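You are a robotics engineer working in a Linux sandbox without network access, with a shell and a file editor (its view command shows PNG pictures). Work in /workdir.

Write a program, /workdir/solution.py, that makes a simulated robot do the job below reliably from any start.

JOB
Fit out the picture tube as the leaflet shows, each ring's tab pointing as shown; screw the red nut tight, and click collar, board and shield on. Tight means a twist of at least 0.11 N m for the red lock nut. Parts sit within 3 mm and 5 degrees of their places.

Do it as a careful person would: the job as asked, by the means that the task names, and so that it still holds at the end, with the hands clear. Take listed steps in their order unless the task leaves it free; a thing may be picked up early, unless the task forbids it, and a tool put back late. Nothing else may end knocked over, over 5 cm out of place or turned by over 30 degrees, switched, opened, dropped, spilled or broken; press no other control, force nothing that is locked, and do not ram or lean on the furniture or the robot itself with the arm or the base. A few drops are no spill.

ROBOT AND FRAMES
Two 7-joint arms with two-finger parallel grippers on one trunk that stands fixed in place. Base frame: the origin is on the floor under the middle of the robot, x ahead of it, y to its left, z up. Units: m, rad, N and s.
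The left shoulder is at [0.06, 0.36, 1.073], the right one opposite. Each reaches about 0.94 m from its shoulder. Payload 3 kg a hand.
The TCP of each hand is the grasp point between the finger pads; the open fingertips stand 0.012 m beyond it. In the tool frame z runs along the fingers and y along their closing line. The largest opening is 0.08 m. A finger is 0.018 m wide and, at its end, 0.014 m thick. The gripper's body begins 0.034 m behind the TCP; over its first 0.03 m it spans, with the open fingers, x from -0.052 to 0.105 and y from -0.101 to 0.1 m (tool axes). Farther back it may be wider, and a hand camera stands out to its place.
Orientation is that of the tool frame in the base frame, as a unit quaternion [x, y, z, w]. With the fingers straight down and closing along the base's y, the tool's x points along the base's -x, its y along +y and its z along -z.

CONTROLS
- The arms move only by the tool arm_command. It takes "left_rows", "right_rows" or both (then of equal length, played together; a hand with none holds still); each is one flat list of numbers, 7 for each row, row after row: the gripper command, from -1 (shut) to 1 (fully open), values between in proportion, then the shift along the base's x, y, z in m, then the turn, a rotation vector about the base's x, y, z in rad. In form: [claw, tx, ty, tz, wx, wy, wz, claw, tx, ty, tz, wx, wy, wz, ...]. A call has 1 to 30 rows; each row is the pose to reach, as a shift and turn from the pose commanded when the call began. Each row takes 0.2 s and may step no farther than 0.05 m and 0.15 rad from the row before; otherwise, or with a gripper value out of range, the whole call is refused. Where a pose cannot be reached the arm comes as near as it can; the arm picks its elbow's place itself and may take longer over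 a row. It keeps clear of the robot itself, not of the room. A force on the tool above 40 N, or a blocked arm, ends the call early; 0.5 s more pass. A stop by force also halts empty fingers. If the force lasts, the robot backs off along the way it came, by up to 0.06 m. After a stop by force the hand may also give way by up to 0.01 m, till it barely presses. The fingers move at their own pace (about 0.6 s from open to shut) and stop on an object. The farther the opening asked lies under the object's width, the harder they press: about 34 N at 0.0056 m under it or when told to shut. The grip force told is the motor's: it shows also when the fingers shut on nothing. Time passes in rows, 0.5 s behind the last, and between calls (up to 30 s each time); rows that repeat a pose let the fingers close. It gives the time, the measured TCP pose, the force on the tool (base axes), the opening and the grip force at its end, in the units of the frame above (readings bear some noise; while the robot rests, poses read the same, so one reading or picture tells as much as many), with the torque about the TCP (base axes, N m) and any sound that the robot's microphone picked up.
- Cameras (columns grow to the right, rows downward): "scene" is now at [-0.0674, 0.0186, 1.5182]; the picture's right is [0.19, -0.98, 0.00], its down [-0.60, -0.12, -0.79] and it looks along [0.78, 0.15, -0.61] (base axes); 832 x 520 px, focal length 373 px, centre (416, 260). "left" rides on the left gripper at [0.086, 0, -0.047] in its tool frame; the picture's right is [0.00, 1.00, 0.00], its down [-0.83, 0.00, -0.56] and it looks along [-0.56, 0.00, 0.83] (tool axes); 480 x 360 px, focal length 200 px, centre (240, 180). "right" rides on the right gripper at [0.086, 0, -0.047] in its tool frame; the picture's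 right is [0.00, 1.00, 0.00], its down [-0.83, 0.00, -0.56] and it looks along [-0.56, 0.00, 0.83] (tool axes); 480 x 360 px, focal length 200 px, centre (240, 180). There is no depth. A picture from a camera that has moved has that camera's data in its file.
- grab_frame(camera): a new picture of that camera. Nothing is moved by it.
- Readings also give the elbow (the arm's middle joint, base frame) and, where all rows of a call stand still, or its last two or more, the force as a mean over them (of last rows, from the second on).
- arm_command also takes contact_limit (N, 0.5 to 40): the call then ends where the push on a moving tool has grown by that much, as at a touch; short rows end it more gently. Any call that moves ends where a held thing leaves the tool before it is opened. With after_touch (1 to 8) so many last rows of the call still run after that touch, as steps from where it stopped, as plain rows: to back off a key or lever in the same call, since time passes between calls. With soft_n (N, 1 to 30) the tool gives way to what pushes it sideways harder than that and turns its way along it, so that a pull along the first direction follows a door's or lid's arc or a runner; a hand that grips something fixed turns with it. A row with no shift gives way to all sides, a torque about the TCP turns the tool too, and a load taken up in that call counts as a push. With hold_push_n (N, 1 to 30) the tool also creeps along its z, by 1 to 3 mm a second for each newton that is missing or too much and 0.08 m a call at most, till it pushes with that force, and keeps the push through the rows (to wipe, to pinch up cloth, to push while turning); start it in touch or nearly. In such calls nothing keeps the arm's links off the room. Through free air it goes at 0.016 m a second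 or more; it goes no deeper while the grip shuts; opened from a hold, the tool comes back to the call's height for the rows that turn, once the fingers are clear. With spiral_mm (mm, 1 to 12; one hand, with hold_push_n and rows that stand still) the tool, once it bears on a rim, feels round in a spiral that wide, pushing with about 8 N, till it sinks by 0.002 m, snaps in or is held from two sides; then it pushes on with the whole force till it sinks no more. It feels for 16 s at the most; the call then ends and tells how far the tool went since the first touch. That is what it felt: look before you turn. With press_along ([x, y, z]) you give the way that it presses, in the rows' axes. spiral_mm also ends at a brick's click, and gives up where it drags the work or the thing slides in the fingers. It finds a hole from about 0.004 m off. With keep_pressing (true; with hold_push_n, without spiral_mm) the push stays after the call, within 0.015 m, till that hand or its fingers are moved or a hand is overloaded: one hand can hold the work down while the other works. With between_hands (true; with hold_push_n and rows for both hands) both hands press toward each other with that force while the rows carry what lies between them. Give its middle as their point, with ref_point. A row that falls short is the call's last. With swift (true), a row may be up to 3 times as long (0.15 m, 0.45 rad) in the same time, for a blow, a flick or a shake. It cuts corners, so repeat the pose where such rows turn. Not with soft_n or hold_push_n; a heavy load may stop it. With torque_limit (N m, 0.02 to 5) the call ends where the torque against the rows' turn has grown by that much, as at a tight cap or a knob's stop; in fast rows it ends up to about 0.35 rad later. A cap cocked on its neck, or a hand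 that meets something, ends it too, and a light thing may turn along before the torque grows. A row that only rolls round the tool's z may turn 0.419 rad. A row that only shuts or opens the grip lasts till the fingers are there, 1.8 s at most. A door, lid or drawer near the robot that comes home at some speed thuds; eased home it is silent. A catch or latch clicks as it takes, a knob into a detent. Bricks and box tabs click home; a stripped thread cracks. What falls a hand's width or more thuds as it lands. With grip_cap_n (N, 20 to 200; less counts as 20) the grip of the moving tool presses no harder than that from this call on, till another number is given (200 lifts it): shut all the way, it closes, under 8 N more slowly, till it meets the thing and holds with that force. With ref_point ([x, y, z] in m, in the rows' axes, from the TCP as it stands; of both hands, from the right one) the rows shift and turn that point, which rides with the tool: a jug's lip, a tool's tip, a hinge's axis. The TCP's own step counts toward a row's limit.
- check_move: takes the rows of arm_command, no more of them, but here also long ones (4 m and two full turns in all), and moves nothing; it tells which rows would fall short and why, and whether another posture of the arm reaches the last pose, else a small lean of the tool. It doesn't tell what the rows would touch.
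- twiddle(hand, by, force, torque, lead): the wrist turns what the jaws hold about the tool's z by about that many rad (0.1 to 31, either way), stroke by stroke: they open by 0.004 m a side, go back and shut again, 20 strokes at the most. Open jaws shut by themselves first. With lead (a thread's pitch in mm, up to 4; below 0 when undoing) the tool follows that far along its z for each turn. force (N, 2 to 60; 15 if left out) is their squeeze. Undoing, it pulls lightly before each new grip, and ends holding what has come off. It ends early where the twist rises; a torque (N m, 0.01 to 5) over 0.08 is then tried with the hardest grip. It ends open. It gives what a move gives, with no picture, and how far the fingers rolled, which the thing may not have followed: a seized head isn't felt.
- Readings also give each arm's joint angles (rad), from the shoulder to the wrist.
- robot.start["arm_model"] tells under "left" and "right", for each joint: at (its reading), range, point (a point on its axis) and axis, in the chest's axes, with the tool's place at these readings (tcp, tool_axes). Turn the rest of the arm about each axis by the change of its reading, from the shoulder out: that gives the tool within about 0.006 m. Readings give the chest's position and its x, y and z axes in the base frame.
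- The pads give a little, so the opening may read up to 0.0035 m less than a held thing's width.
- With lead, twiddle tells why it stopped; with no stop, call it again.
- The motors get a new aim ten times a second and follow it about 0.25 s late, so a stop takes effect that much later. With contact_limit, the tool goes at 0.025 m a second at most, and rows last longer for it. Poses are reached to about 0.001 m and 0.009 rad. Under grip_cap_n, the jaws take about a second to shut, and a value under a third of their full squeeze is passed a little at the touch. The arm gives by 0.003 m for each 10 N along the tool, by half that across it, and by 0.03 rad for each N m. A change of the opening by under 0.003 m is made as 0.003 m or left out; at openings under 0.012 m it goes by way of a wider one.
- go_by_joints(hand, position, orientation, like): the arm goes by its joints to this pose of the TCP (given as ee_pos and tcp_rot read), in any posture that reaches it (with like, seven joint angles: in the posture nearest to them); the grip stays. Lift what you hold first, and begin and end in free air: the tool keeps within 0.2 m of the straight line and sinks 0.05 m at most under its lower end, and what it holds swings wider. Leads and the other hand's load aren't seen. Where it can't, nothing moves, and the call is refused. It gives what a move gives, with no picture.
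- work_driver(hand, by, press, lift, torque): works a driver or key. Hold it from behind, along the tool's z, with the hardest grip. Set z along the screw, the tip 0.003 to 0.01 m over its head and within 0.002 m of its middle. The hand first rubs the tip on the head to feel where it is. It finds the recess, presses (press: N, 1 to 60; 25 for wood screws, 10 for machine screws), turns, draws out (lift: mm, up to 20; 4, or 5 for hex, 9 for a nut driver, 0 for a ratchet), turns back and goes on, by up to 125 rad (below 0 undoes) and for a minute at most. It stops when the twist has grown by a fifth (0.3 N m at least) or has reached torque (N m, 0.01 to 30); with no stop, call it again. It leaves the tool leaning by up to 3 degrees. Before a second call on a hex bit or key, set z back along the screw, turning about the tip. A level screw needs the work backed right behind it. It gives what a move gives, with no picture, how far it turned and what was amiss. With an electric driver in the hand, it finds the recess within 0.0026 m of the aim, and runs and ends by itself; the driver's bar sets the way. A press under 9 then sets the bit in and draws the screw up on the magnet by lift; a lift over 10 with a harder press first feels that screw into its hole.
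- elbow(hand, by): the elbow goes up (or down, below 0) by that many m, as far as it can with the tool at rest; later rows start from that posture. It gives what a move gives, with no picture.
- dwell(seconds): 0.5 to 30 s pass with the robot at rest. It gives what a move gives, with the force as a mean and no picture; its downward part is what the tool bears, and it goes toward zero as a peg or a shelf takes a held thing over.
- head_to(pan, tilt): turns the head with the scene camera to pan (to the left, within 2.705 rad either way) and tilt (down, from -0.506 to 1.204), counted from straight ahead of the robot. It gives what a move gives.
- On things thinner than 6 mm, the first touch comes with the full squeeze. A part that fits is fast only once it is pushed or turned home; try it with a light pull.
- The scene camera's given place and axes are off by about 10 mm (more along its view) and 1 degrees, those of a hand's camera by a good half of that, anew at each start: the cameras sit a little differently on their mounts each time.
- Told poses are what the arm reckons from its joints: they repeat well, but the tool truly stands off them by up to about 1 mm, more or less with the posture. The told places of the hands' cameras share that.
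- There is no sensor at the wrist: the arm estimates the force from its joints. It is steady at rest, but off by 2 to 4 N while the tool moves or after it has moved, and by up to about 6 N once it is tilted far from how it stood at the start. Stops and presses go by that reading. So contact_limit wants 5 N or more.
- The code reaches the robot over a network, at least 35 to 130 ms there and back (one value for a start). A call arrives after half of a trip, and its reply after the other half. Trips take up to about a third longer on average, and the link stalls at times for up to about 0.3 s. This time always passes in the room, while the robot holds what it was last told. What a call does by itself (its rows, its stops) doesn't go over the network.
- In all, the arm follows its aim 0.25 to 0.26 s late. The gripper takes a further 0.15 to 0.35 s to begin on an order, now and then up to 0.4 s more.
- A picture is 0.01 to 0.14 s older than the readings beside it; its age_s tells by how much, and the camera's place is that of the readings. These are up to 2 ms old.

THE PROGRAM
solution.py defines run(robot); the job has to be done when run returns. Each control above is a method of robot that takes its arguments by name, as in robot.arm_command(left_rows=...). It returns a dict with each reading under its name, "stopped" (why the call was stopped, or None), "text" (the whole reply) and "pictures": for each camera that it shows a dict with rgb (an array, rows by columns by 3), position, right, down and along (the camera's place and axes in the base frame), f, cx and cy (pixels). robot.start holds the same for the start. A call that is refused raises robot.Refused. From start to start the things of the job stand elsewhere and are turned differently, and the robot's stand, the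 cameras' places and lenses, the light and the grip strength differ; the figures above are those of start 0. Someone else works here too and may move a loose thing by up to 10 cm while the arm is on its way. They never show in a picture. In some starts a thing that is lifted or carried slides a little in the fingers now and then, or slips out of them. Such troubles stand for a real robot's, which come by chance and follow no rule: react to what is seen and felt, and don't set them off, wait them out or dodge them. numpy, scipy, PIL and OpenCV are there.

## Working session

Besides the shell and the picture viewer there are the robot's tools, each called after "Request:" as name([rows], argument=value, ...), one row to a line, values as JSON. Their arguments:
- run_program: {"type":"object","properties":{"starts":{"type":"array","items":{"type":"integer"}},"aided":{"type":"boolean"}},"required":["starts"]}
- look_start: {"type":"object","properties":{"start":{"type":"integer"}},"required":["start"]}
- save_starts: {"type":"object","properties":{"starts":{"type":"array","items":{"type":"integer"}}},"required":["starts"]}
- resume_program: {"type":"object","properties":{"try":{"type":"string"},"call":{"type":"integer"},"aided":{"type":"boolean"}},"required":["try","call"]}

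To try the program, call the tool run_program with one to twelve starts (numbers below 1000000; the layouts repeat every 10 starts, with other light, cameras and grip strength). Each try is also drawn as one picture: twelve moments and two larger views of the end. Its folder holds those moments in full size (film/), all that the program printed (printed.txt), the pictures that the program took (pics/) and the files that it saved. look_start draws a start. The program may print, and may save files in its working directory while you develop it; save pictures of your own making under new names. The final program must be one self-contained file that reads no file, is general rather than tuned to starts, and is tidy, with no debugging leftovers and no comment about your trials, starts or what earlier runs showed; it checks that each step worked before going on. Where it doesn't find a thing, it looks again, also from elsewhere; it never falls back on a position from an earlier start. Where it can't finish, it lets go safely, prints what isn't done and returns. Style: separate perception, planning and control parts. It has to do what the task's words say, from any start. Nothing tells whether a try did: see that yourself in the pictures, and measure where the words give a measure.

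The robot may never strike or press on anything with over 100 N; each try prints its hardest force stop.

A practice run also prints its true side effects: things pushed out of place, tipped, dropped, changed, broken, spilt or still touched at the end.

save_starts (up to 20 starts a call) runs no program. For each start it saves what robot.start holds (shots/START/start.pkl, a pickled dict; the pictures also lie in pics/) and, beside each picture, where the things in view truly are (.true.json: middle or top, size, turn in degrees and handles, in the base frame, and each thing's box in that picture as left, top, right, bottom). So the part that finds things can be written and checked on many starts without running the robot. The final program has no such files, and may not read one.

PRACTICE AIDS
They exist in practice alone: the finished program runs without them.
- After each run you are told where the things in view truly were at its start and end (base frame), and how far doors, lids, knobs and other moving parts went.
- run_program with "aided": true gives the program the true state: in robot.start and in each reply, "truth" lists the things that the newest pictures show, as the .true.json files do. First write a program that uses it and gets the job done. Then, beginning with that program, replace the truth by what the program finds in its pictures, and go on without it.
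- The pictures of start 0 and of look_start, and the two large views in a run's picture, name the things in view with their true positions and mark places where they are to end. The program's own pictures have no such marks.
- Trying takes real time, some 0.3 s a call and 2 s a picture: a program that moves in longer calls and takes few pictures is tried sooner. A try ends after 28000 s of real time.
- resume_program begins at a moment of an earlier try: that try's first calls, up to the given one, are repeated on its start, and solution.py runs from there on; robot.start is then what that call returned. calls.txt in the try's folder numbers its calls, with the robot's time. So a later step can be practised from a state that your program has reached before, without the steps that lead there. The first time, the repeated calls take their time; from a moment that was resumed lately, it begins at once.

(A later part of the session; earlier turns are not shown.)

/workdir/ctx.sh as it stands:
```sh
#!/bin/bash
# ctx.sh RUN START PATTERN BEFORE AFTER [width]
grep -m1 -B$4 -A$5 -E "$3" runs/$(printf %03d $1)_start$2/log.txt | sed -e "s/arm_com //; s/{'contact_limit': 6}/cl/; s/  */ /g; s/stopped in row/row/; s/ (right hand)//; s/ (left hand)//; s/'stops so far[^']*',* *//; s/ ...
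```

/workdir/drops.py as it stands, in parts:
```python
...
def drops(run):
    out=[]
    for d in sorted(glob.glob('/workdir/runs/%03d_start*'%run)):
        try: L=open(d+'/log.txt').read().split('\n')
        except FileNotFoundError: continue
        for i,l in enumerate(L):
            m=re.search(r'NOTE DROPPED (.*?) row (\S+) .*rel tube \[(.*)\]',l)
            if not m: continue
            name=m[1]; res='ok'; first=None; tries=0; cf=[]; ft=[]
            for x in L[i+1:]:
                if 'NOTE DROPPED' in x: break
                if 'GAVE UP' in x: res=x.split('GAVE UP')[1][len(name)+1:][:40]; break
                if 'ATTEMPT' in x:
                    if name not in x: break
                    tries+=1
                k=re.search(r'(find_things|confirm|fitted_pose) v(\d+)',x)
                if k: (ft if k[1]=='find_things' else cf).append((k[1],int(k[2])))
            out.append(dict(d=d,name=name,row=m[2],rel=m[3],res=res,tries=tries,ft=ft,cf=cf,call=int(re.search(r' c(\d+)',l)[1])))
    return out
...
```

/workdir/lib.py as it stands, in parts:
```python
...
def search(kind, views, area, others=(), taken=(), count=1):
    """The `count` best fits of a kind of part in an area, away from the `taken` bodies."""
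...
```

View /workdir/v/a.png

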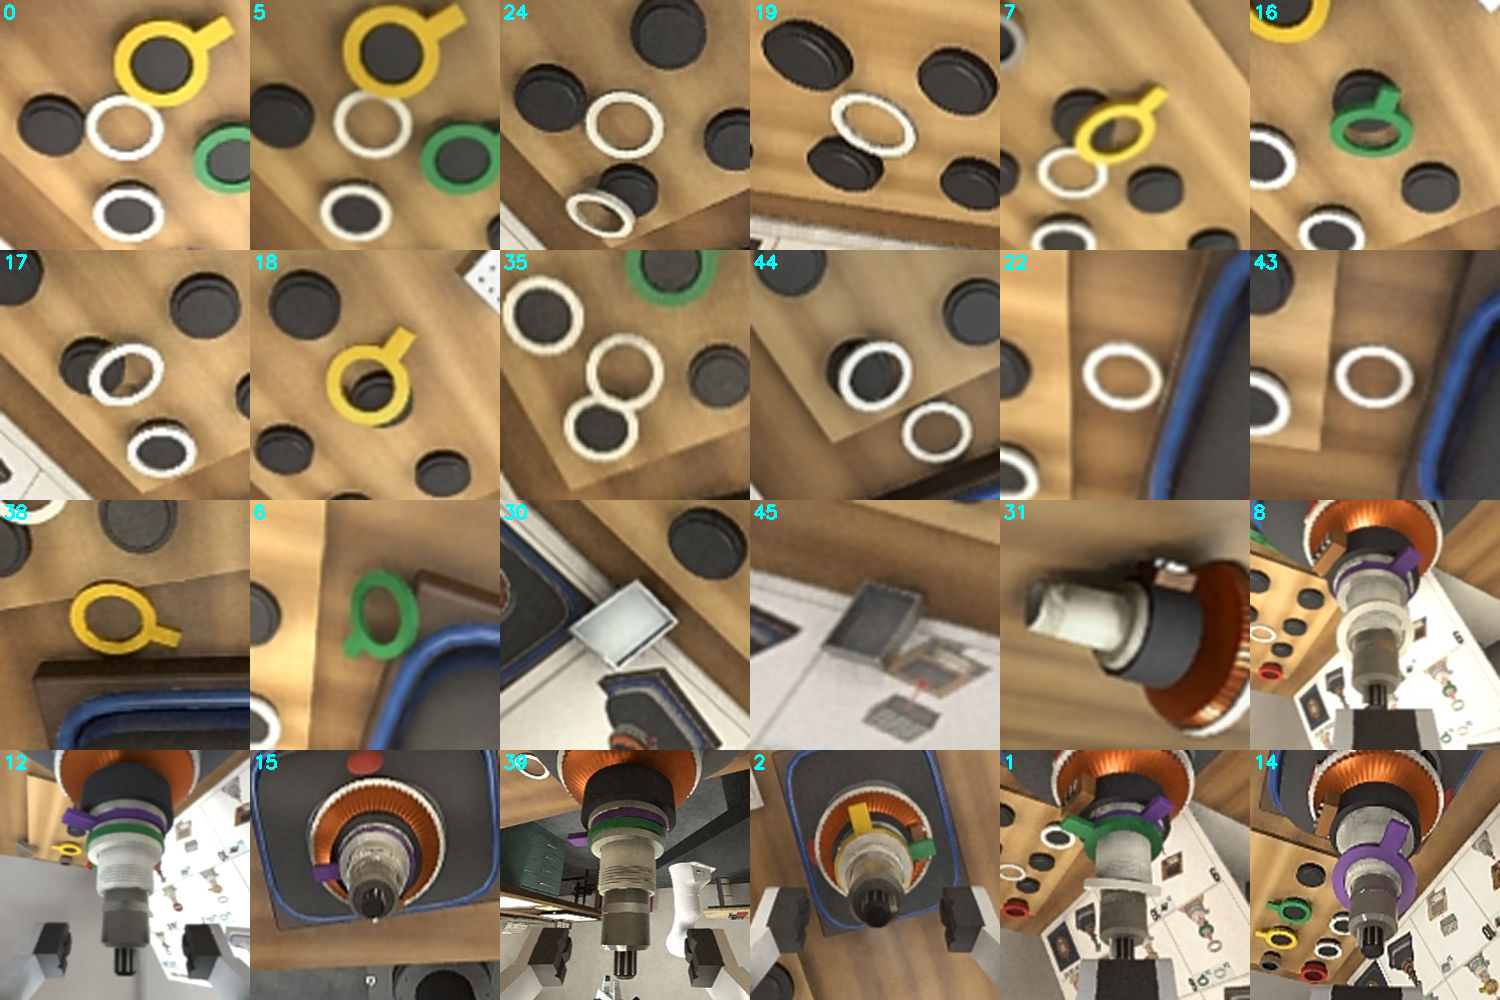

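```bash
cd /workdir && cat src/32_fit.py; sed -n 130,235p src/34_search.py
```

```text
def colour_samples(kind, frame, eye, rays, cell, others=()):
    """What a grid of rays would show of a part, as {colour: (points, weights)}.

    The points are in the part's frame.  Those of a colour weigh positive, those just beside
    it negative, so that a perfect match sums to 1.  `cell` is the grid's pitch at the part.
    """
    reach, index, solids = cast([Body(kind, frame), *others], eye, rays.reshape(-1, 3))
    reach, index = reach.reshape(rays.shape[:2]), index.reshape(rays.shape[:2])
    own = (index >= 0) & (index < len(kind.shape))
    names = [solid.colour for solid in solids] + ["nothing"]
    found = {}
    for colour in sorted({solid.colour for solid in kind.shape} - {None}):
        inside = own & np.array([name == colour for name in names])[index]
        if inside.sum() < 4:
            continue
        gap, nearest = ndimage.distance_transform_edt(~inside, return_indices=True)
        differs = np.array([not alike(name, colour) if name else colour == "hole" for name in names])[index]
        beside = differs & (gap * cell < max(3.5 * MM, 0.06 * kind.radius, 1.5 * cell))
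        depth = np.where(own, reach, reach[tuple(nearest)])
        points, weights = [], []
        for cells, sign in ((inside, 1), (beside, -1)):
            chosen = np.flatnonzero(cells)
            chosen = chosen[np.random.default_rng(0).permutation(len(chosen))[:120]]
            points.append(eye + rays.reshape(-1, 3)[chosen] * depth.ravel()[chosen, None])
            weights.append(np.full(len(chosen), sign * inside.sum() ** 0.33 / max(len(chosen), 20)))
        found[colour] = (apply(inverse(frame), np.concatenate(points)), np.concatenate(weights))
    total = sum(weights[weights > 0].sum() for _, weights in found.values())
    return {colour: (points, weights / total) for colour, (points, weights) in found.items()}


class Template:
    """The colours that a view should show of a part at about a given pose."""

    def __init__(self, kind, frame, view, others=()):
        self.view, self.samples = view, {}
        pixels, depth = view.project(apply(frame, kind.skin))
        scale = view.focal / max(np.median(depth), 0.03)
        low = np.maximum(pixels.min(0) - 5 * MM * scale, 0)
        high = np.minimum(pixels.max(0) + 5 * MM * scale, view.rgb.shape[1::-1])
        inside = ((pixels >= low) & (pixels <= high)).all(1).mean()
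        self.size = 0.0
        if (high - low).min() > 4 and inside > 0:
            pitch = max((high - low).max() / 70, 0.7)
            grid = np.dstack(np.meshgrid(*[np.arange(a, b, pitch) for a, b in zip(low, high)]))
            others = [*others, view.body]
            self.samples = colour_samples(kind, frame, view.eye, view.rays(grid), pitch / scale, others)
            self.size = scale * inside ** 2 * bool(self.samples)

    def scores(self, frames):
        """How well the picture fits the part at each of these poses (1: perfectly)."""
        total = np.zeros(len(frames))
        local = (inverse(self.view.camera) @ frames)[:, :3].astype(np.float32)
        for colour, (points, weights) in self.samples.items():
            seen = np.float32(np.c_[points, np.ones(len(points))]) @ local.transpose(0, 2, 1)
            pixels = seen[..., :2] * (self.view.focal / np.maximum(seen[..., 2:], 1e-3)) + self.view.centre
            total += sample(self.view.colour(colour), pixels) @ weights
        return total


def colour_scores(templates, frames):
    sizes = np.array([template.size for template in templates])
    return sizes @ [template.scores(frames) for template in templates] / max(sizes.sum(), 1e-9)


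def visible_edges(kind, frame, view, others):
    """The edges of a part that a view should show: points and directions in the part's
    frame, and the colours on their two sides (None where unknown or the same)."""
    eye = apply(inverse(frame), view.eye)
    spacing = max(2 * norm(eye) / view.focal, kind.radius / 40)
    edges = [(*solid.edges(eye, spacing), number) for number, solid in enumerate(kind.shape) if solid.sharp]
    points, directions = (np.concatenate([edge[k] for edge in edges]) for k in (0, 1))
    owner = np.concatenate([np.full(len(edge[0]), edge[2]) for edge in edges])
    pixels, across = edge_pixels(view, frame, points, directions)
    keep = ((pixels > 6) & (pixels < np.subtract(view.rgb.shape[1::-1], 7))).all(1)
    points, directions, owner, pixels, across = (a[keep] for a in (points, directions, owner, pixels, across))
    bodies = [Body(kind, frame), *others, view.body]
    rays = view.rays(np.concatenate([pixels + shift * across for shift in (-0.3, 0.3, -3, 3)]))
    reach, index, solids = cast(bodies, view.eye, rays)
    behind, index = reach.reshape(4, -1) - norm(apply(frame, points) - view.eye), index.reshape(4, -1)
    mine = index[:2] == owner
    outline = (mine[0] != mine[1]) & (np.where(mine[0], behind[1], behind[0]) > -1.5 * MM)
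    crease = mine.all(0) & (behind[:2].max(0) > -0.6 * MM)
    names = np.array([solid.colour for solid in solids] + [None], object)
    at_hand = (index >= len(solids) - len(view.body.kind.shape)).any(0)
    keep = (outline | crease) & ~at_hand
    sides = names[index[:2, keep]]
    sides[:, [alike(*pair) for pair in sides.T]] = None
    return points[keep], directions[keep], sides


def edge_pixels(view, frame, points, directions):
    """Where edge points lie in a view, and the unit steps across the edges there."""
    pixels = view.project(apply(frame, points))[0]
    along = unit(view.project(apply(frame, points + 0.1 * MM * directions))[0] - pixels)
    return pixels, np.c_[-along[:, 1], along[:, 0]]


def match_edges(view, pixels, across, sides, slack):
    """How far across each edge the picture's edge lies, and how clear that is (0 to 1)."""
    offsets = np.arange(-2.5 * slack - 2, 2.5 * slack + 2.1, 0.5)
    line = pixels[:, None] + offsets[:, None] * across[:, None]
    colours = sample(view.smooth, line)
    slope = norm(colours[:, 2:] - colours[:, :-2])[:, 1:-1]
    change = np.zeros(line.shape[:2])
    for colour in set(sides.ravel()) - {None}:
        sign = (sides[1] == colour) * 1.0 - (sides[0] == colour)
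        change += sign[:, None] * sample(view.colour(colour), line)
    known = (sides != None).any(0)[:, None]  # noqa: E711
    expected = np.where(known, np.clip(0.3 + 1.5 * (change[:, 4:] - change[:, :-4]), 0, 1), 0.5)
    offsets = offsets[2:-2]
    peak = (slope[:, 1:-1] >= slope[:, 2:]) & (slope[:, 1:-1] > slope[:, :-2])
    clear = (slope / (slope + 0.08) * expected)[:, 1:-1] * peak
    best = (clear * np.exp(-0.5 * (offsets[1:-1] / slack) ** 2)).argmax(1)
    rows = np.arange(len(best))
    before, top, after = (slope[rows, best + k] for k in range(3))
    fine = 0.25 * (before - after) / np.minimum(before - 2 * top + after, -1e-6)
    return offsets[best + 1] + np.clip(fine, -0.25, 0.25), clear[rows, best]


def best_turn(kind, frame, views, others, span):
    """The turn about its axis, within `span`, at which a round part's blocks lie best on the pictures' edges."""
    blocks, body = (Kind(kind.name, [solid for solid in kind.shape if isinstance(solid, sort)]) for sort in (Box, Cone))
    turns = np.arange(-span, span, 0.4 * DEG)
    scores = -(turns / span) ** 2
    for view in views:
        points, directions, _ = visible_edges(blocks, frame, view, [Body(body, frame), *others])
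        for number, turn in enumerate(turns if len(points) else ()):
            pixels, across = edge_pixels(view, frame @ upright((0, 0, 0), turn), points, directions)
            steps = np.array([across, across[:, ::-1] * (-1, 1)])
            slope, other_way = norm(sample(view.smooth, pixels + steps) - sample(view.smooth, pixels - steps))
            scores[number] += (np.maximum(slope - other_way, 0) / (slope + 0.08)).sum()
    return turns[ndimage.gaussian_filter1d(scores, 1).argmax()]


class Fit:
    """Finds the pose of a part in some views, near a guess.

    `doubt` holds the guess's likely error along and about the axes of the pose `pivot` (else
    the base's axes through the part); `others` are bodies that may hide the part.
    Results: frame, score (colours), support (edges), and how far it lies off the guess (surprise).
    """

    def __init__(self, kind, views, guess, doubt, pivot=None, others=(), search=True):
        self.kind, self.views, self.guess, self.others = kind, views, guess, list(others)
        pivot = pose(guess[:3, 3]) if pivot is None else pivot
        self.basis = np.kron(np.eye(2), pivot[:3, :3]) * doubt
        self.basis[:3, 3:] = np.cross(self.basis[3:, 3:].T, guess[:3, 3] - pivot[:3, 3]).T
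        self.frame, self.support = guess, 0.0
        coloured = any(solid.colour for solid in kind.shape)
        if search and coloured:
            self._search()
        for slack in (2.0, 1.2, 0.8):
            self._snap(slack)
            if kind is YOKE and slack == 2.0:
                self._turn()
        self.score = colour_scores(self._templates(), self.frame[None])[0] if coloured else 0.5
        self.surprise = norm(np.linalg.solve(self.basis, step_between(self.guess, self.frame)))
        self.merit = self.score + self.support
        self.good = self.score > 0.2 and self.support > 0.5

    def _templates(self):
        return [Template(self.kind, self.frame, view, self.others) for view in self.views]

    def _search(self):
        """A narrowing random search for the pose at which the colours fit best."""
        random, middle, width = np.random.default_rng(0), np.zeros(6), np.full(6, 1.2)
        for round_number in range(6):
            if round_number % 3 == 0:
                templates = self._templates()
            tries = middle + width * np.r_[np.zeros((1, 6)), random.normal(size=(250, 6))]
            steps = tries @ self.basis.T
            frames = np.tile(self.guess, (len(steps), 1, 1))
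            frames[:, :3, :3] = Rotation.from_rotvec(steps[:, 3:]).as_matrix() @ self.guess[:3, :3]
            frames[:, :3, 3] += steps[:, :3]
            order = np.argsort(0.004 * (tries ** 2).sum(1) - colour_scores(templates, frames))
            middle, width = tries[order[0]], 0.45 * width + 0.3 * tries[order[:12]].std(0)
            self.frame = frames[order[0]]

    def _turn(self):
        """Finds the turn of a part that shows it only by a few small blocks."""
        turn = upright((0, 0, 0), best_turn(self.kind, self.frame, self.views, self.others, 15 * DEG))
        self.frame = self.frame @ turn
        self.guess = self.guess @ upright((0, 0, 0), yaw_of(inverse(self.guess) @ self.frame))

    def _snap(self, slack):
        """Gauss-Newton steps that lay the part's edges on those in the pictures."""
        edges = [(view, *visible_edges(self.kind, self.frame, view, self.others)) for view in self.views]
        edges = [edge for edge in edges if len(edge[1]) > 8]
        prior = np.linalg.inv(self.basis @ self.basis.T)
        for _ in range(4 if edges else 0):
            system, pull, agree = prior.copy(), prior @ step_between(self.frame, self.guess), []
            for view, points, directions, sides in edges:
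                pixels, across = edge_pixels(view, self.frame, points, directions)
                miss, clear = match_edges(view, pixels, across, sides, slack)
                world = apply(self.frame, points)
                scale = view.focal / view.project(world)[1]
                slope = np.c_[across, -(across * (pixels - view.centre)).sum(1) / view.focal]
                slope = slope @ view.camera[:3, :3].T * scale[:, None]
                slope = np.c_[slope, np.cross(world - self.frame[:3, 3], slope)]
                weight = clear / (1 + (miss / (0.6 * slack)) ** 2) ** 2 * min(1, 150 / len(miss)) / 0.7 ** 2
                system += slope.T @ (slope * weight[:, None])
                pull += slope.T @ (weight * miss)
                agree.append((clear > 0.15) & (np.abs(miss) < np.maximum(1, 0.6 * MM * scale)))
            self.frame = nudged(self.frame, np.linalg.solve(system, pull))
            self.support = np.concatenate(agree).mean()


    agreement = np.array(agreement).T
    best = agreement[:, 1:-1].argmax(1)
    before, peak, after = (agreement[np.arange(len(best)), best + k] for k in range(3))
    sharpness = 2 * peak - before - after
    levels = heights[best + 1] + (after - before) / np.maximum(sharpness, 1e-6) * MM
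    clear = (peak > np.maximum(before, after)) & (sharpness >= np.median(sharpness))
    return np.quantile(levels[clear], 0.3) if clear.any() else 0.0


def best_views(views, point, count):
    """The views that show a point from nearest by."""
    def distance(view):
        pixel, depth = view.project(point)
        shown = depth > 0.03 and np.abs(pixel - view.centre).max() < 400 and sample(view.steepness, pixel) > 0
        return norm(point - view.eye) if shown else np.inf
    return [view for view in sorted(views, key=distance)[:count] if np.isfinite(distance(view))]


def turned_to_mark(kind, frame, views, others):
    """A ring's or the yoke's pose, turned so that its front lies where its tab or terminal shows.

    If no view shows that mark, the front is put on the side that is seen least.
    """
    bearings = np.arange(72) * 5 * DEG
    outward = heading(bearings)
    if kind is YOKE:
        colour, points, normals = "tan", 26.5 * MM * outward + 28 * MM * UP, outward
    else:
        colour, points, normals = kind.shape[0].colour, 30 * MM * outward + kind.height * UP, UP
    points, normals = apply(frame, points), normals @ frame[:3, :3].T
    shown, weights = np.full(72, 0.3), np.ones(72)
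    for view in views:
        pixels, depth = view.project(points)
        rays = unit(points - view.eye)
        weight = (np.maximum(-(rays * normals).sum(1) - 0.15, 0) / depth) ** 2 * (sample(view.steepness, pixels) > 0)
        weight *= cast(others, view.eye, rays)[0] > norm(points - view.eye)
        shown, weights = shown + weight * sample(view.colour(colour), pixels), weights + weight
    evidence = ndimage.gaussian_filter1d(shown / weights, 3 if kind is YOKE else 1.5, mode="wrap")
    return frame @ upright((0, 0, 0), bearings[evidence.argmax()])


def measure(kind, views, guess, slack, others=(), turned=False):
    """Fits a loose thing that lies within about `slack` of a guess, level or leaning.

    `turned` says that the guess may be turned quite wrongly.
    """
    turn, lean = np.clip(2 * slack / kind.radius, 2 * DEG, 15 * DEG), min(10 * DEG, 6 * MM / kind.radius)
    fits = []
    for yaw in (0.0, *kind.mistakes) if turned else (0.0,):
        start = guess @ upright((0, 0, 0), yaw)
        fits.append(Fit(kind, views, upright(start[:3, 3], yaw_of(start)),
                        [slack, slack, min(slack, 4 * MM), 0.2 * DEG, 0.2 * DEG, turn], others=others))
        if kind.name != TUBE.name and kind not in STANDS:
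            fits.append(Fit(kind, views, start, [slack, slack, slack, lean, lean, turn], others=others))
            fits[-1].merit -= 0.06
    fit = max(fits, key=lambda fit: fit.merit)
    if turned and kind in (YOKE, *RINGS):
        guess = turned_to_mark(kind, fit.frame, views, others)
        lean = 3 * DEG if tilt_of(guess) > 1 * DEG else 0.2 * DEG
        fit = Fit(kind, views, guess, [2 * MM] * 3 + [lean, lean, min(turn, 5 * DEG)], others=others, search=False)
    return fit


def search(kind, views, area, others=(), taken=(), count=1):
    """The `count` best fits of a kind of part in an area, away from the `taken` bodies."""
    cell = max(2 * MM, round(kind.radius / 20, 3))
    lifts = (4 * MM, 16 * MM) if kind.height < 10 * MM and kind is not COIL else (0.0,)
    fits, scores = [], []
    for frame, score in TopView(views, area, cell).candidates(kind, lifts):
        if any(body.distance(apply(frame, kind.skin)).min() < -2 * MM or
               norm(body.frame[:3, 3] - frame[:3, 3]) < 15 * MM for body in taken):
            continue
        enough = len(scores) >= count and (score < 0.6 * scores[count - 1] or len(scores) >= count + 3)
        if enough and (kind not in STANDS or len(scores) > 15 or any(fit.good for fit in fits)):
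            break
        scores.append(score)
        near = best_views(views, frame[:3, 3], 4)
        if near:
            fits.append(measure(kind, near, frame, max(4 * MM, cell), others, turned=True))
    return sorted((fit for fit in fits if fit.good), key=lambda fit: -fit.merit)[:count]


def silhouettes(view, bodies):
    """1 where a view shows one of the bodies, or nearly."""
    mask = np.zeros_like(view.steepness)
    for body in bodies:
        for solid in body.kind.shape:
            pixels, depth = view.project(apply(body.frame, solid.edges(UP, 8 * MM)[0]))
            if depth.min() > 0.03:
                hull = cv2.convexHull(np.int32(pixels))
                cv2.fillConvexPoly(mask, hull, 1)
                cv2.polylines(mask, [hull], True, 1, 5)
    return mask


def find_leaflet(views, points, table, bodies):
    """The leaflet as a sloping slab through the feature points over the table, or None."""
    points = points[(points[:, 2] > table.level + 0.02) & (table.inset(points) > 0)]
    if len(points) < 15:
        return None
    triples = points[np.random.default_rng(0).integers(len(points), size=(600, 3))]
    normals = unit(np.cross(triples[:, 1] - triples[:, 0], triples[:, 2] - triples[:, 0]))
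    on = np.abs(np.einsum("tpi,ti->tp", points - triples[:, :1], normals)) < 4 * MM
    on &= (np.abs(np.abs(normals[:, 2]) - 0.55) < 0.35)[:, None]
    points = points[on[on.sum(1).argmax()]]
    if len(points) < 15:
```

```bash
cd /workdir && export OMP_NUM_THREADS=1 && cat > dlog.py <<'E'
import sys,re
from drops import *
X=drops(int(sys.argv[1]))
for k in map(int,sys.argv[2].split(',')):
    x=X[k]; L=open(x['d']+'/log.txt').read().split('\n'); i=[n for n,l in enumerate(L) if 'NOTE DROPPED' in l and ' c%d '%x['call'] in l][0]
    print('==',k,x['d'][-11:]); n=0
    for l in L[i:]:
        if re.search(r'go_by|track_tube|RECOVER|ATTEMPT|APPROACH|find_things|FIND',l) and 'LOST' not in l[-40:]: continue
        l=re.sub(r' +',' ',l).replace("arm_com ","").replace("{'contact_limit': 6}","cl").replace("stopped in row","row").replace(" (right hand)","").replace(" (left hand)","")
        print(l[:int(sys.argv[4]) if len(sys.argv)>4 else 185]); n+=1
        if n>=int(sys.argv[3]): break
E
python3 dlog.py 31 12,15,39,2,8 11
```

```text
== 12 031_start15
 498 c275 NOTE DROPPED spacer row 12/13 [ 692. 132. 1097.] rel tube [ -0. -2. 237.]
 498 c275 FAILED the spacer was dropped
 500 c277 fitted_pose v78 spacer [694.1, 132.0, 1016.9] y-96 t0 ERR [ 1.1 -1. -0. ] yaw 0 tilt 0 off[ 0.2 0.7 0.2 -0. 0.1 0. ] | 0.73/0.82 0.71/0.86 0.71/0.78 0.58/0.59
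 508 c281 confirm v80 spacer [693.4, 132.3, 1016.8] y-96 t0 ERR [ 0.4 -0.7 -0.1] yaw 0 tilt 0 | 0.74/0.85 0.75/0.84 0.71/0.83 0.74/0.82
 508 c281 TAKE spacer left yaw 30 lean -32 cost 3.6 goal [0.695, 0.131, 1.017]
 513 c284 l cl [691.4, 137.2, 1028.3] F [-1.5, -0.8, -0.6] gap 0.0529 J3 -0.063 []
 514 c285 l {} [691.0, 140.3, 1036.0] F [-2.4, 0.9, 4.8] gap 0.0287 J3 -0.066 ['row 1: the force on the tool passed its limit at 40 N (the readings are from after the stop)']
 516 c286 FAILED the fingers did not close on the spacer
 525 c291 confirm v82 spacer [696.1, 132.9, 1019.0] y-96 t0 ERR [1.1 0.9 2.1] yaw 0 tilt 0 | 0.68/0.88 0.68/0.86 0.62/0.62 0.60/0.62
 525 c291 TAKE spacer left yaw 315 lean 32 cost 3.6 goal [0.695, 0.131, 1.017]
 533 c296 l cl [691.8, 129.2, 1030.0] F [0.1, -0.3, 2.1] gap 0.0526 J3 -0.082 []
== 15 031_start16
 372 c199 NOTE DROPPED spacer row 13/14 [ 647. 150. 1098.] rel tube [ 4. -1. 237.]
 372 c199 FAILED the spacer was dropped
 374 c201 fitted_pose v56 spacer [650.3, 150.1, 1009.5] y-175 t0 ERR [-0.7 0.1 1.6] yaw 0 tilt 0 off[-0.4 0.5 0.9 -0.1 -0. -0. ] | 0.63/0.98 0.70/0.98 0.61/0.80 0.62/0.64
 374 c201 FAILED the spacer is out of reach
 377 c203 fitted_pose v57 spacer [650.2, 150.0, 1009.5] y-175 t0 ERR [-0.8 0. 1.6] yaw 0 tilt 0 off[-0.3 0.2 0.8 0. -0. -0. ] | 0.68/1.00 0.70/1.00 0.66/0.98 0.54/0.70
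 377 c203 FAILED the spacer is out of reach
 380 c205 fitted_pose v58 spacer [650.0, 150.1, 1009.6] y-175 t0 ERR [-1. 0.1 1.7] yaw 0 tilt 0 off[-0.4 0.4 0.9 -0. -0.1 -0. ] | 0.57/0.97 0.65/0.94 0.56/0.88 0.38/0.69
 380 c205 FAILED the spacer is out of reach
 382 c207 fitted_pose v59 spacer [650.2, 150.1, 1009.3] y-175 t0 ERR [-0.8 0.1 1.4] yaw 0 tilt 0 off[-0.4 0.2 0.7 -0. -0. -0. ] | 0.70/1.00 0.65/1.00 0.57/0.95 0.49/0.68
 382 c207 FAILED the spacer is out of reach
 385 c208 NOTE GAVE UP spacer the spacer is out of reach
== 39 /031_start7
 775 c404 NOTE DROPPED spacer row 8/12 [ 655. -235. 1130.] rel tube [ 25. -71. 270.]
 775 c404 FAILED the spacer was dropped
 776 c406 fitted_pose v111 spacer [614.8, -300.5, 1017.6] y129 t0 ERR [-1.2 -1.5 4.7] yaw 0 tilt 0 off[-0.9 -1.3 1.5 0.3 -0. 0. ] | 0.72/0.70 0.72/0.85 0.76/0.82 0.34/0.40
 782 c410 confirm v113 spacer [614.7, -299.8, 1016.7] y135 t0 ERR [-1.3 -0.8 3.8] yaw 0 tilt 0 | 0.38/0.53 0.42/0.29 0.48/0.58 0.51/0.42
 782 c410 TAKE spacer right yaw 345 lean -32 cost 3.0 goal [0.614, -0.3, 1.016]
 789 c415 r cl [617.0, -305.2, 1027.9] F [1.4, 0.6, -0.7] gap 0.0529 J3 -0.302 []
 792 c417 FAILED the fingers did not close on the spacer
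 803 c423 confirm v115 spacer [614.6, -299.6, 1012.3] y133 t0 ERR [-0.4 0.4 -0.6] yaw 0 tilt 0 | 0.86/0.90 0.84/0.96 0.69/0.90 0.70/0.90
 803 c423 FAILED the spacer is out of reach
 806 c425 fitted_pose v116 spacer [614.0, -299.8, 1014.4] y129 t0 ERR [-1. 0.2 1.5] yaw 0 tilt 0 off[-0.4 0.2 -1.7 0. -0.1 -0. ] | 0.86/0.98 0.84/1.00 0.82/1.00 0.37/0.51
 806 c425 FAILED the spacer is out of reach
== 2 /031_start1
 551 c322 NOTE DROPPED spacer row 9/10 [ 731. 199. 1097.] rel tube [ -1. -3. 237.]
 551 c322 FAILED the spacer was dropped
 552 c324 fitted_pose v82 spacer [729.5, 196.2, 1020.1] y177 t0 ERR [ 0.5 0.2 -0.8] yaw 0 tilt 0 off[-0.4 -0.1 -0.4 0. -0.1 -0. ] | 0.75/0.73 0.74/0.74 0.77/0.79 0.69/0.63
 559 c328 confirm v84 spacer [729.4, 195.5, 1022.3] y176 t10 ERR [ 0.4 -0.8 1.4] yaw 0 tilt 0 | 0.76/0.88 0.80/0.90 0.78/0.81 0.78/0.88
 574 c334 confirm v86 spacer [729.5, 195.6, 1021.2] y175 t0 ERR [ 0.5 -0.4 0.3] yaw 0 tilt 0 | 0.79/0.80 0.79/0.85 0.81/0.80 0.80/0.78
 582 c338 confirm v88 spacer [729.5, 195.6, 1021.3] y177 t0 ERR [ 0.5 -0.4 0.4] yaw 0 tilt 0 | 0.69/0.84 0.72/0.84 0.75/0.82 0.75/0.83
 582 c338 TAKE spacer left yaw 75 lean -32 cost 2.1 goal [0.729, 0.195, 1.021]
 590 c343 l cl [730.4, 200.5, 1031.3] F [0.3, 1.5, 2.5] gap 0.0529 J3 0.115 []
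 594 c347 held_pose v89 spacer [729.4, 196.2, 1067.6] y177 t3 ERR [-1.6 -1.9 -1.3] yaw 0 tilt 1 d[ 0.6 -0.1 0.2 0.4 3.2 -0.3] | 0.55/0.65 0.56/0.85
 594 c347 LINE_UP
 595 c349 held_pose v90 spacer [729.5, 194.9, 1086.6] y177 t2 ERR [-1.5 -2.1 -0.3] yaw 0 tilt 3 d[-0.5 -0. -0.2 0.2 -1.6 -0.1] | 0.38/0.58 0.42/0.70
== 8 031_start11
 587 c333 NOTE DROPPED spacer row 10/12 [ 724. 194. 1130.] rel tube [ 3. 2. 270.]
 587 c333 FAILED the spacer was dropped
 589 c335 fitted_pose v98 spacer [726.4, 195.8, 1030.4] y177 t0 ERR [-0.6 -1.2 -4.5] yaw 0 tilt 26 off[-0.9 0.5 18.2 -0.1 -0.1 0. ] | 0.40/0.61 0.68/0.83 0.71/0.83 0.69/0.78
 594 c338 fitted_pose v99 spacer [726.9, 196.2, 1033.6] y177 t0 ERR [-0.1 -0.8 -1.3] yaw 0 tilt 26 off[-0.6 1. 21.4 -0. -0.1 -0. ] | 0.27/0.76 0.48/0.66 0.53/0.64 0.48/0.59
 599 c340 fitted_pose v100 spacer [726.6, 194.9, 1008.8] y177 t0 ERR [-0.5 -0.1 0.9] yaw 0 tilt 0 off[-0.9 0. -3.4 0.2 -0.5 0. ] | 0.40/0.81 0.47/0.52 0.46/0.53 0.49/0.53
 599 c340 FAILED the spacer is out of reach
 603 c342 fitted_pose v101 spacer [727.0, 195.0, 1008.2] y177 t0 ERR [-0. 0. 0.3] yaw 0 tilt 0 off[-0.5 0. -4. 0.1 -0.2 -0. ] | 0.34/0.76 0.51/0.40 0.60/0.42 0.55/0.44
 607 c344 fitted_pose v102 spacer [726.6, 195.1, 1008.4] y177 t0 ERR [-0.4 0.1 0.5] yaw 0 tilt 0 off[-0.7 -0. -3.8 0.1 -0.3 -0. ] | 0.49/0.82 0.55/0.45 0.55/0.47 0.53/0.44
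 613 c347 fitted_pose v103 spacer [726.6, 195.1, 1008.4] y177 t0 ERR [-0.4 0.1 0.5] yaw 0 tilt 0 off[-0.8 0.1 -3.8 0.1 -0.3 0. ] | 0.44/0.81 0.46/0.43 0.47/0.41 0.51/0.44
 613 c347 FAILED the spacer is out of reach
 617 c349 fitted_pose v104 spacer [726.9, 195.0, 1008.8] y177 t0 ERR [-0.1 -0. 0.9] yaw 0 tilt 0 off[-0.5 -0.1 -3.5 0.1 -0.2 -0. ] | 0.49/0.71 0.70/0.47 0.56/0.47 0.56/0.44
```

```bash
cd /workdir && export OMP_NUM_THREADS=1 && python3 dlog.py 31 43,44 13 150; ./ctx.sh 31 7 "yoke slipped" 6 1 170
```

```text
== 43 /031_start9
 414 c243 NOTE DROPPED spacer row 6/13 [ 724. -10. 1129.] rel tube [ -7. 177. 270.]
 414 c243 FAILED the spacer was dropped
 444 c257 confirm v73 spacer [724.8, 33.5, 861.0] y11 t0 ERR [-0.2 0.5 1.1] yaw 0 tilt 0 | 0.68/0.79 0.68/0.79 0.67/0.83 0.68/0.83
 444 c257 TAKE spacer right yaw 90 lean 0 cost 3.8 goal [0.621, -0.06, 0.868]
 452 c262 r cl [724.1, 32.8, 879.2] F [-1.5, -1.3, 1.1] gap 0.053 J3 0.087 ['row 9: TOUCH']
 453 c263 r cl [725.1, 33.2, 879.5] F [-1.1, -1.5, 1.0] gap 0.053 J3 0.089 ['row 3: TOUCH']
 453 c263 FAILED the fingers met something on the way to the spacer
 467 c271 confirm v75 spacer [726.0, 32.9, 859.2] y12 t0 ERR [ 1. -0.1 -0.7] yaw 0 tilt 0 | 0.68/0.77 0.66/0.78 0.63/0.57 0.64/0.57
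 488 c280 confirm v77 spacer [724.8, 33.9, 860.4] y9 t0 ERR [-0.2 0.9 0.5] yaw 0 tilt 0 | 0.68/0.78 0.70/0.79 0.60/0.56 0.63/0.56
 488 c280 TAKE spacer right yaw 75 lean 0 cost 5.0 goal [0.621, -0.06, 0.868]
 494 c283 r cl [725.4, 34.0, 879.4] F [-2.0, 0.1, -0.3] gap 0.053 J3 -0.003 ['row 10: TOUCH']
 495 c284 r cl [725.3, 33.7, 878.9] F [-1.4, -1.9, 0.5] gap 0.053 J3 -0.002 ['row 3: TOUCH']
 495 c284 FAILED the fingers met something on the way to the spacer
== 44 /031_start9
 648 c368 NOTE DROPPED spacer row 1/11 [ 735. -23. 1012.] rel tube [-18. 188. 153.]
 648 c368 FAILED the spacer was dropped
 678 c384 confirm v97 spacer [726.4, 33.3, 859.2] y0 t0 ERR [ 1.4 0.3 -0.7] yaw 0 tilt 0 | 0.62/0.78 0.67/0.77 0.64/0.79 0.67/0.79
 678 c384 FAILED the spacer is out of reach
 712 c400 confirm v101 spacer [724.8, 33.5, 860.9] y-2 t0 ERR [-0.2 0.5 1. ] yaw 0 tilt 0 | 0.65/0.76 0.65/0.76 0.72/0.82 0.71/0.82
 712 c400 TAKE spacer right yaw 90 lean 0 cost 3.8 goal [0.621, -0.06, 0.868]
 718 c403 r cl [725.4, 33.5, 877.7] F [-2.1, 0.2, 0.3] gap 0.053 J3 0.005 ['row 10: TOUCH']
 720 c404 r cl [725.2, 33.2, 877.2] F [-0.9, -0.5, -0.2] gap 0.053 J3 0.007 ['row 3: TOUCH']
 720 c404 FAILED the fingers met something on the way to the spacer
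 734 c412 confirm v103 spacer [726.4, 33.2, 859.2] y-4 t0 ERR [ 1.4 0.2 -0.7] yaw 0 tilt 0 | 0.65/0.78 0.62/0.62 0.63/0.60 0.65/0.61
 734 c412 FAILED the spacer is out of reach
 768 c428 confirm v107 spacer [724.8, 33.8, 860.6] y-2 t0 ERR [-0.2 0.8 0.7] yaw 0 tilt 0 | 0.68/0.77 0.69/0.76 0.68/0.79 0.67/0.78
 768 c428 TAKE spacer right yaw 90 lean 0 cost 5.2 goal [0.621, -0.06, 0.868]
 202 c109 APPROACH yoke
 210 c113 confirm v36 yoke [807.1, -224.4, 862.5] y38 t4 ERR [-1.2 -1.6 -0.6] yaw 2 tilt 4 | 0.56/0.56 0.61/0.69 0.59/0.72 0.52/0.62 0.55/0.71 0.62/0.75
 217 c118 confirm v38 yoke [807.2, -224.5, 862.2] y36 t4 ERR [-1.2 -1.8 -0.9] yaw -0 tilt 4 | 0.63/0.63 0.68/0.78 0.66/0.77 0.59/0.64 0.64/0.76 0.64/0.76
 217 c118 TAKE yoke right yaw 165 lean 0 cost 1.2 goal [0.615, -0.299, 0.964]
 226 c123 r cl [801.7, -227.4, 940.1] F [0.1, 1.7, 0.5] gap 0.0423 J3 0.012 []
 230 c125 r {} [801.3, -227.5, 951.5] F [2.8, 0.5, -0.3] gap 0.0 J3 0.016 ['row 4: the held thing left the tool']
 230 c125 FAILED the yoke slipped out of the fingers
 230 c125 RECOVER
```

```bash
cd /workdir; wc -l src/*.py
```

```text
    32 src/00_head.py
   292 src/10_geometry.py
    88 src/20_parts.py
   265 src/30_camera.py
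   207 src/32_fit.py
   287 src/34_search.py
    68 src/40_scene.py
    93 src/42_tracking.py
    85 src/50_kinematics.py
   129 src/52_grasps.py
   362 src/54_planner.py
   160 src/60_control.py
   492 src/70_job.py
  2560 total
```

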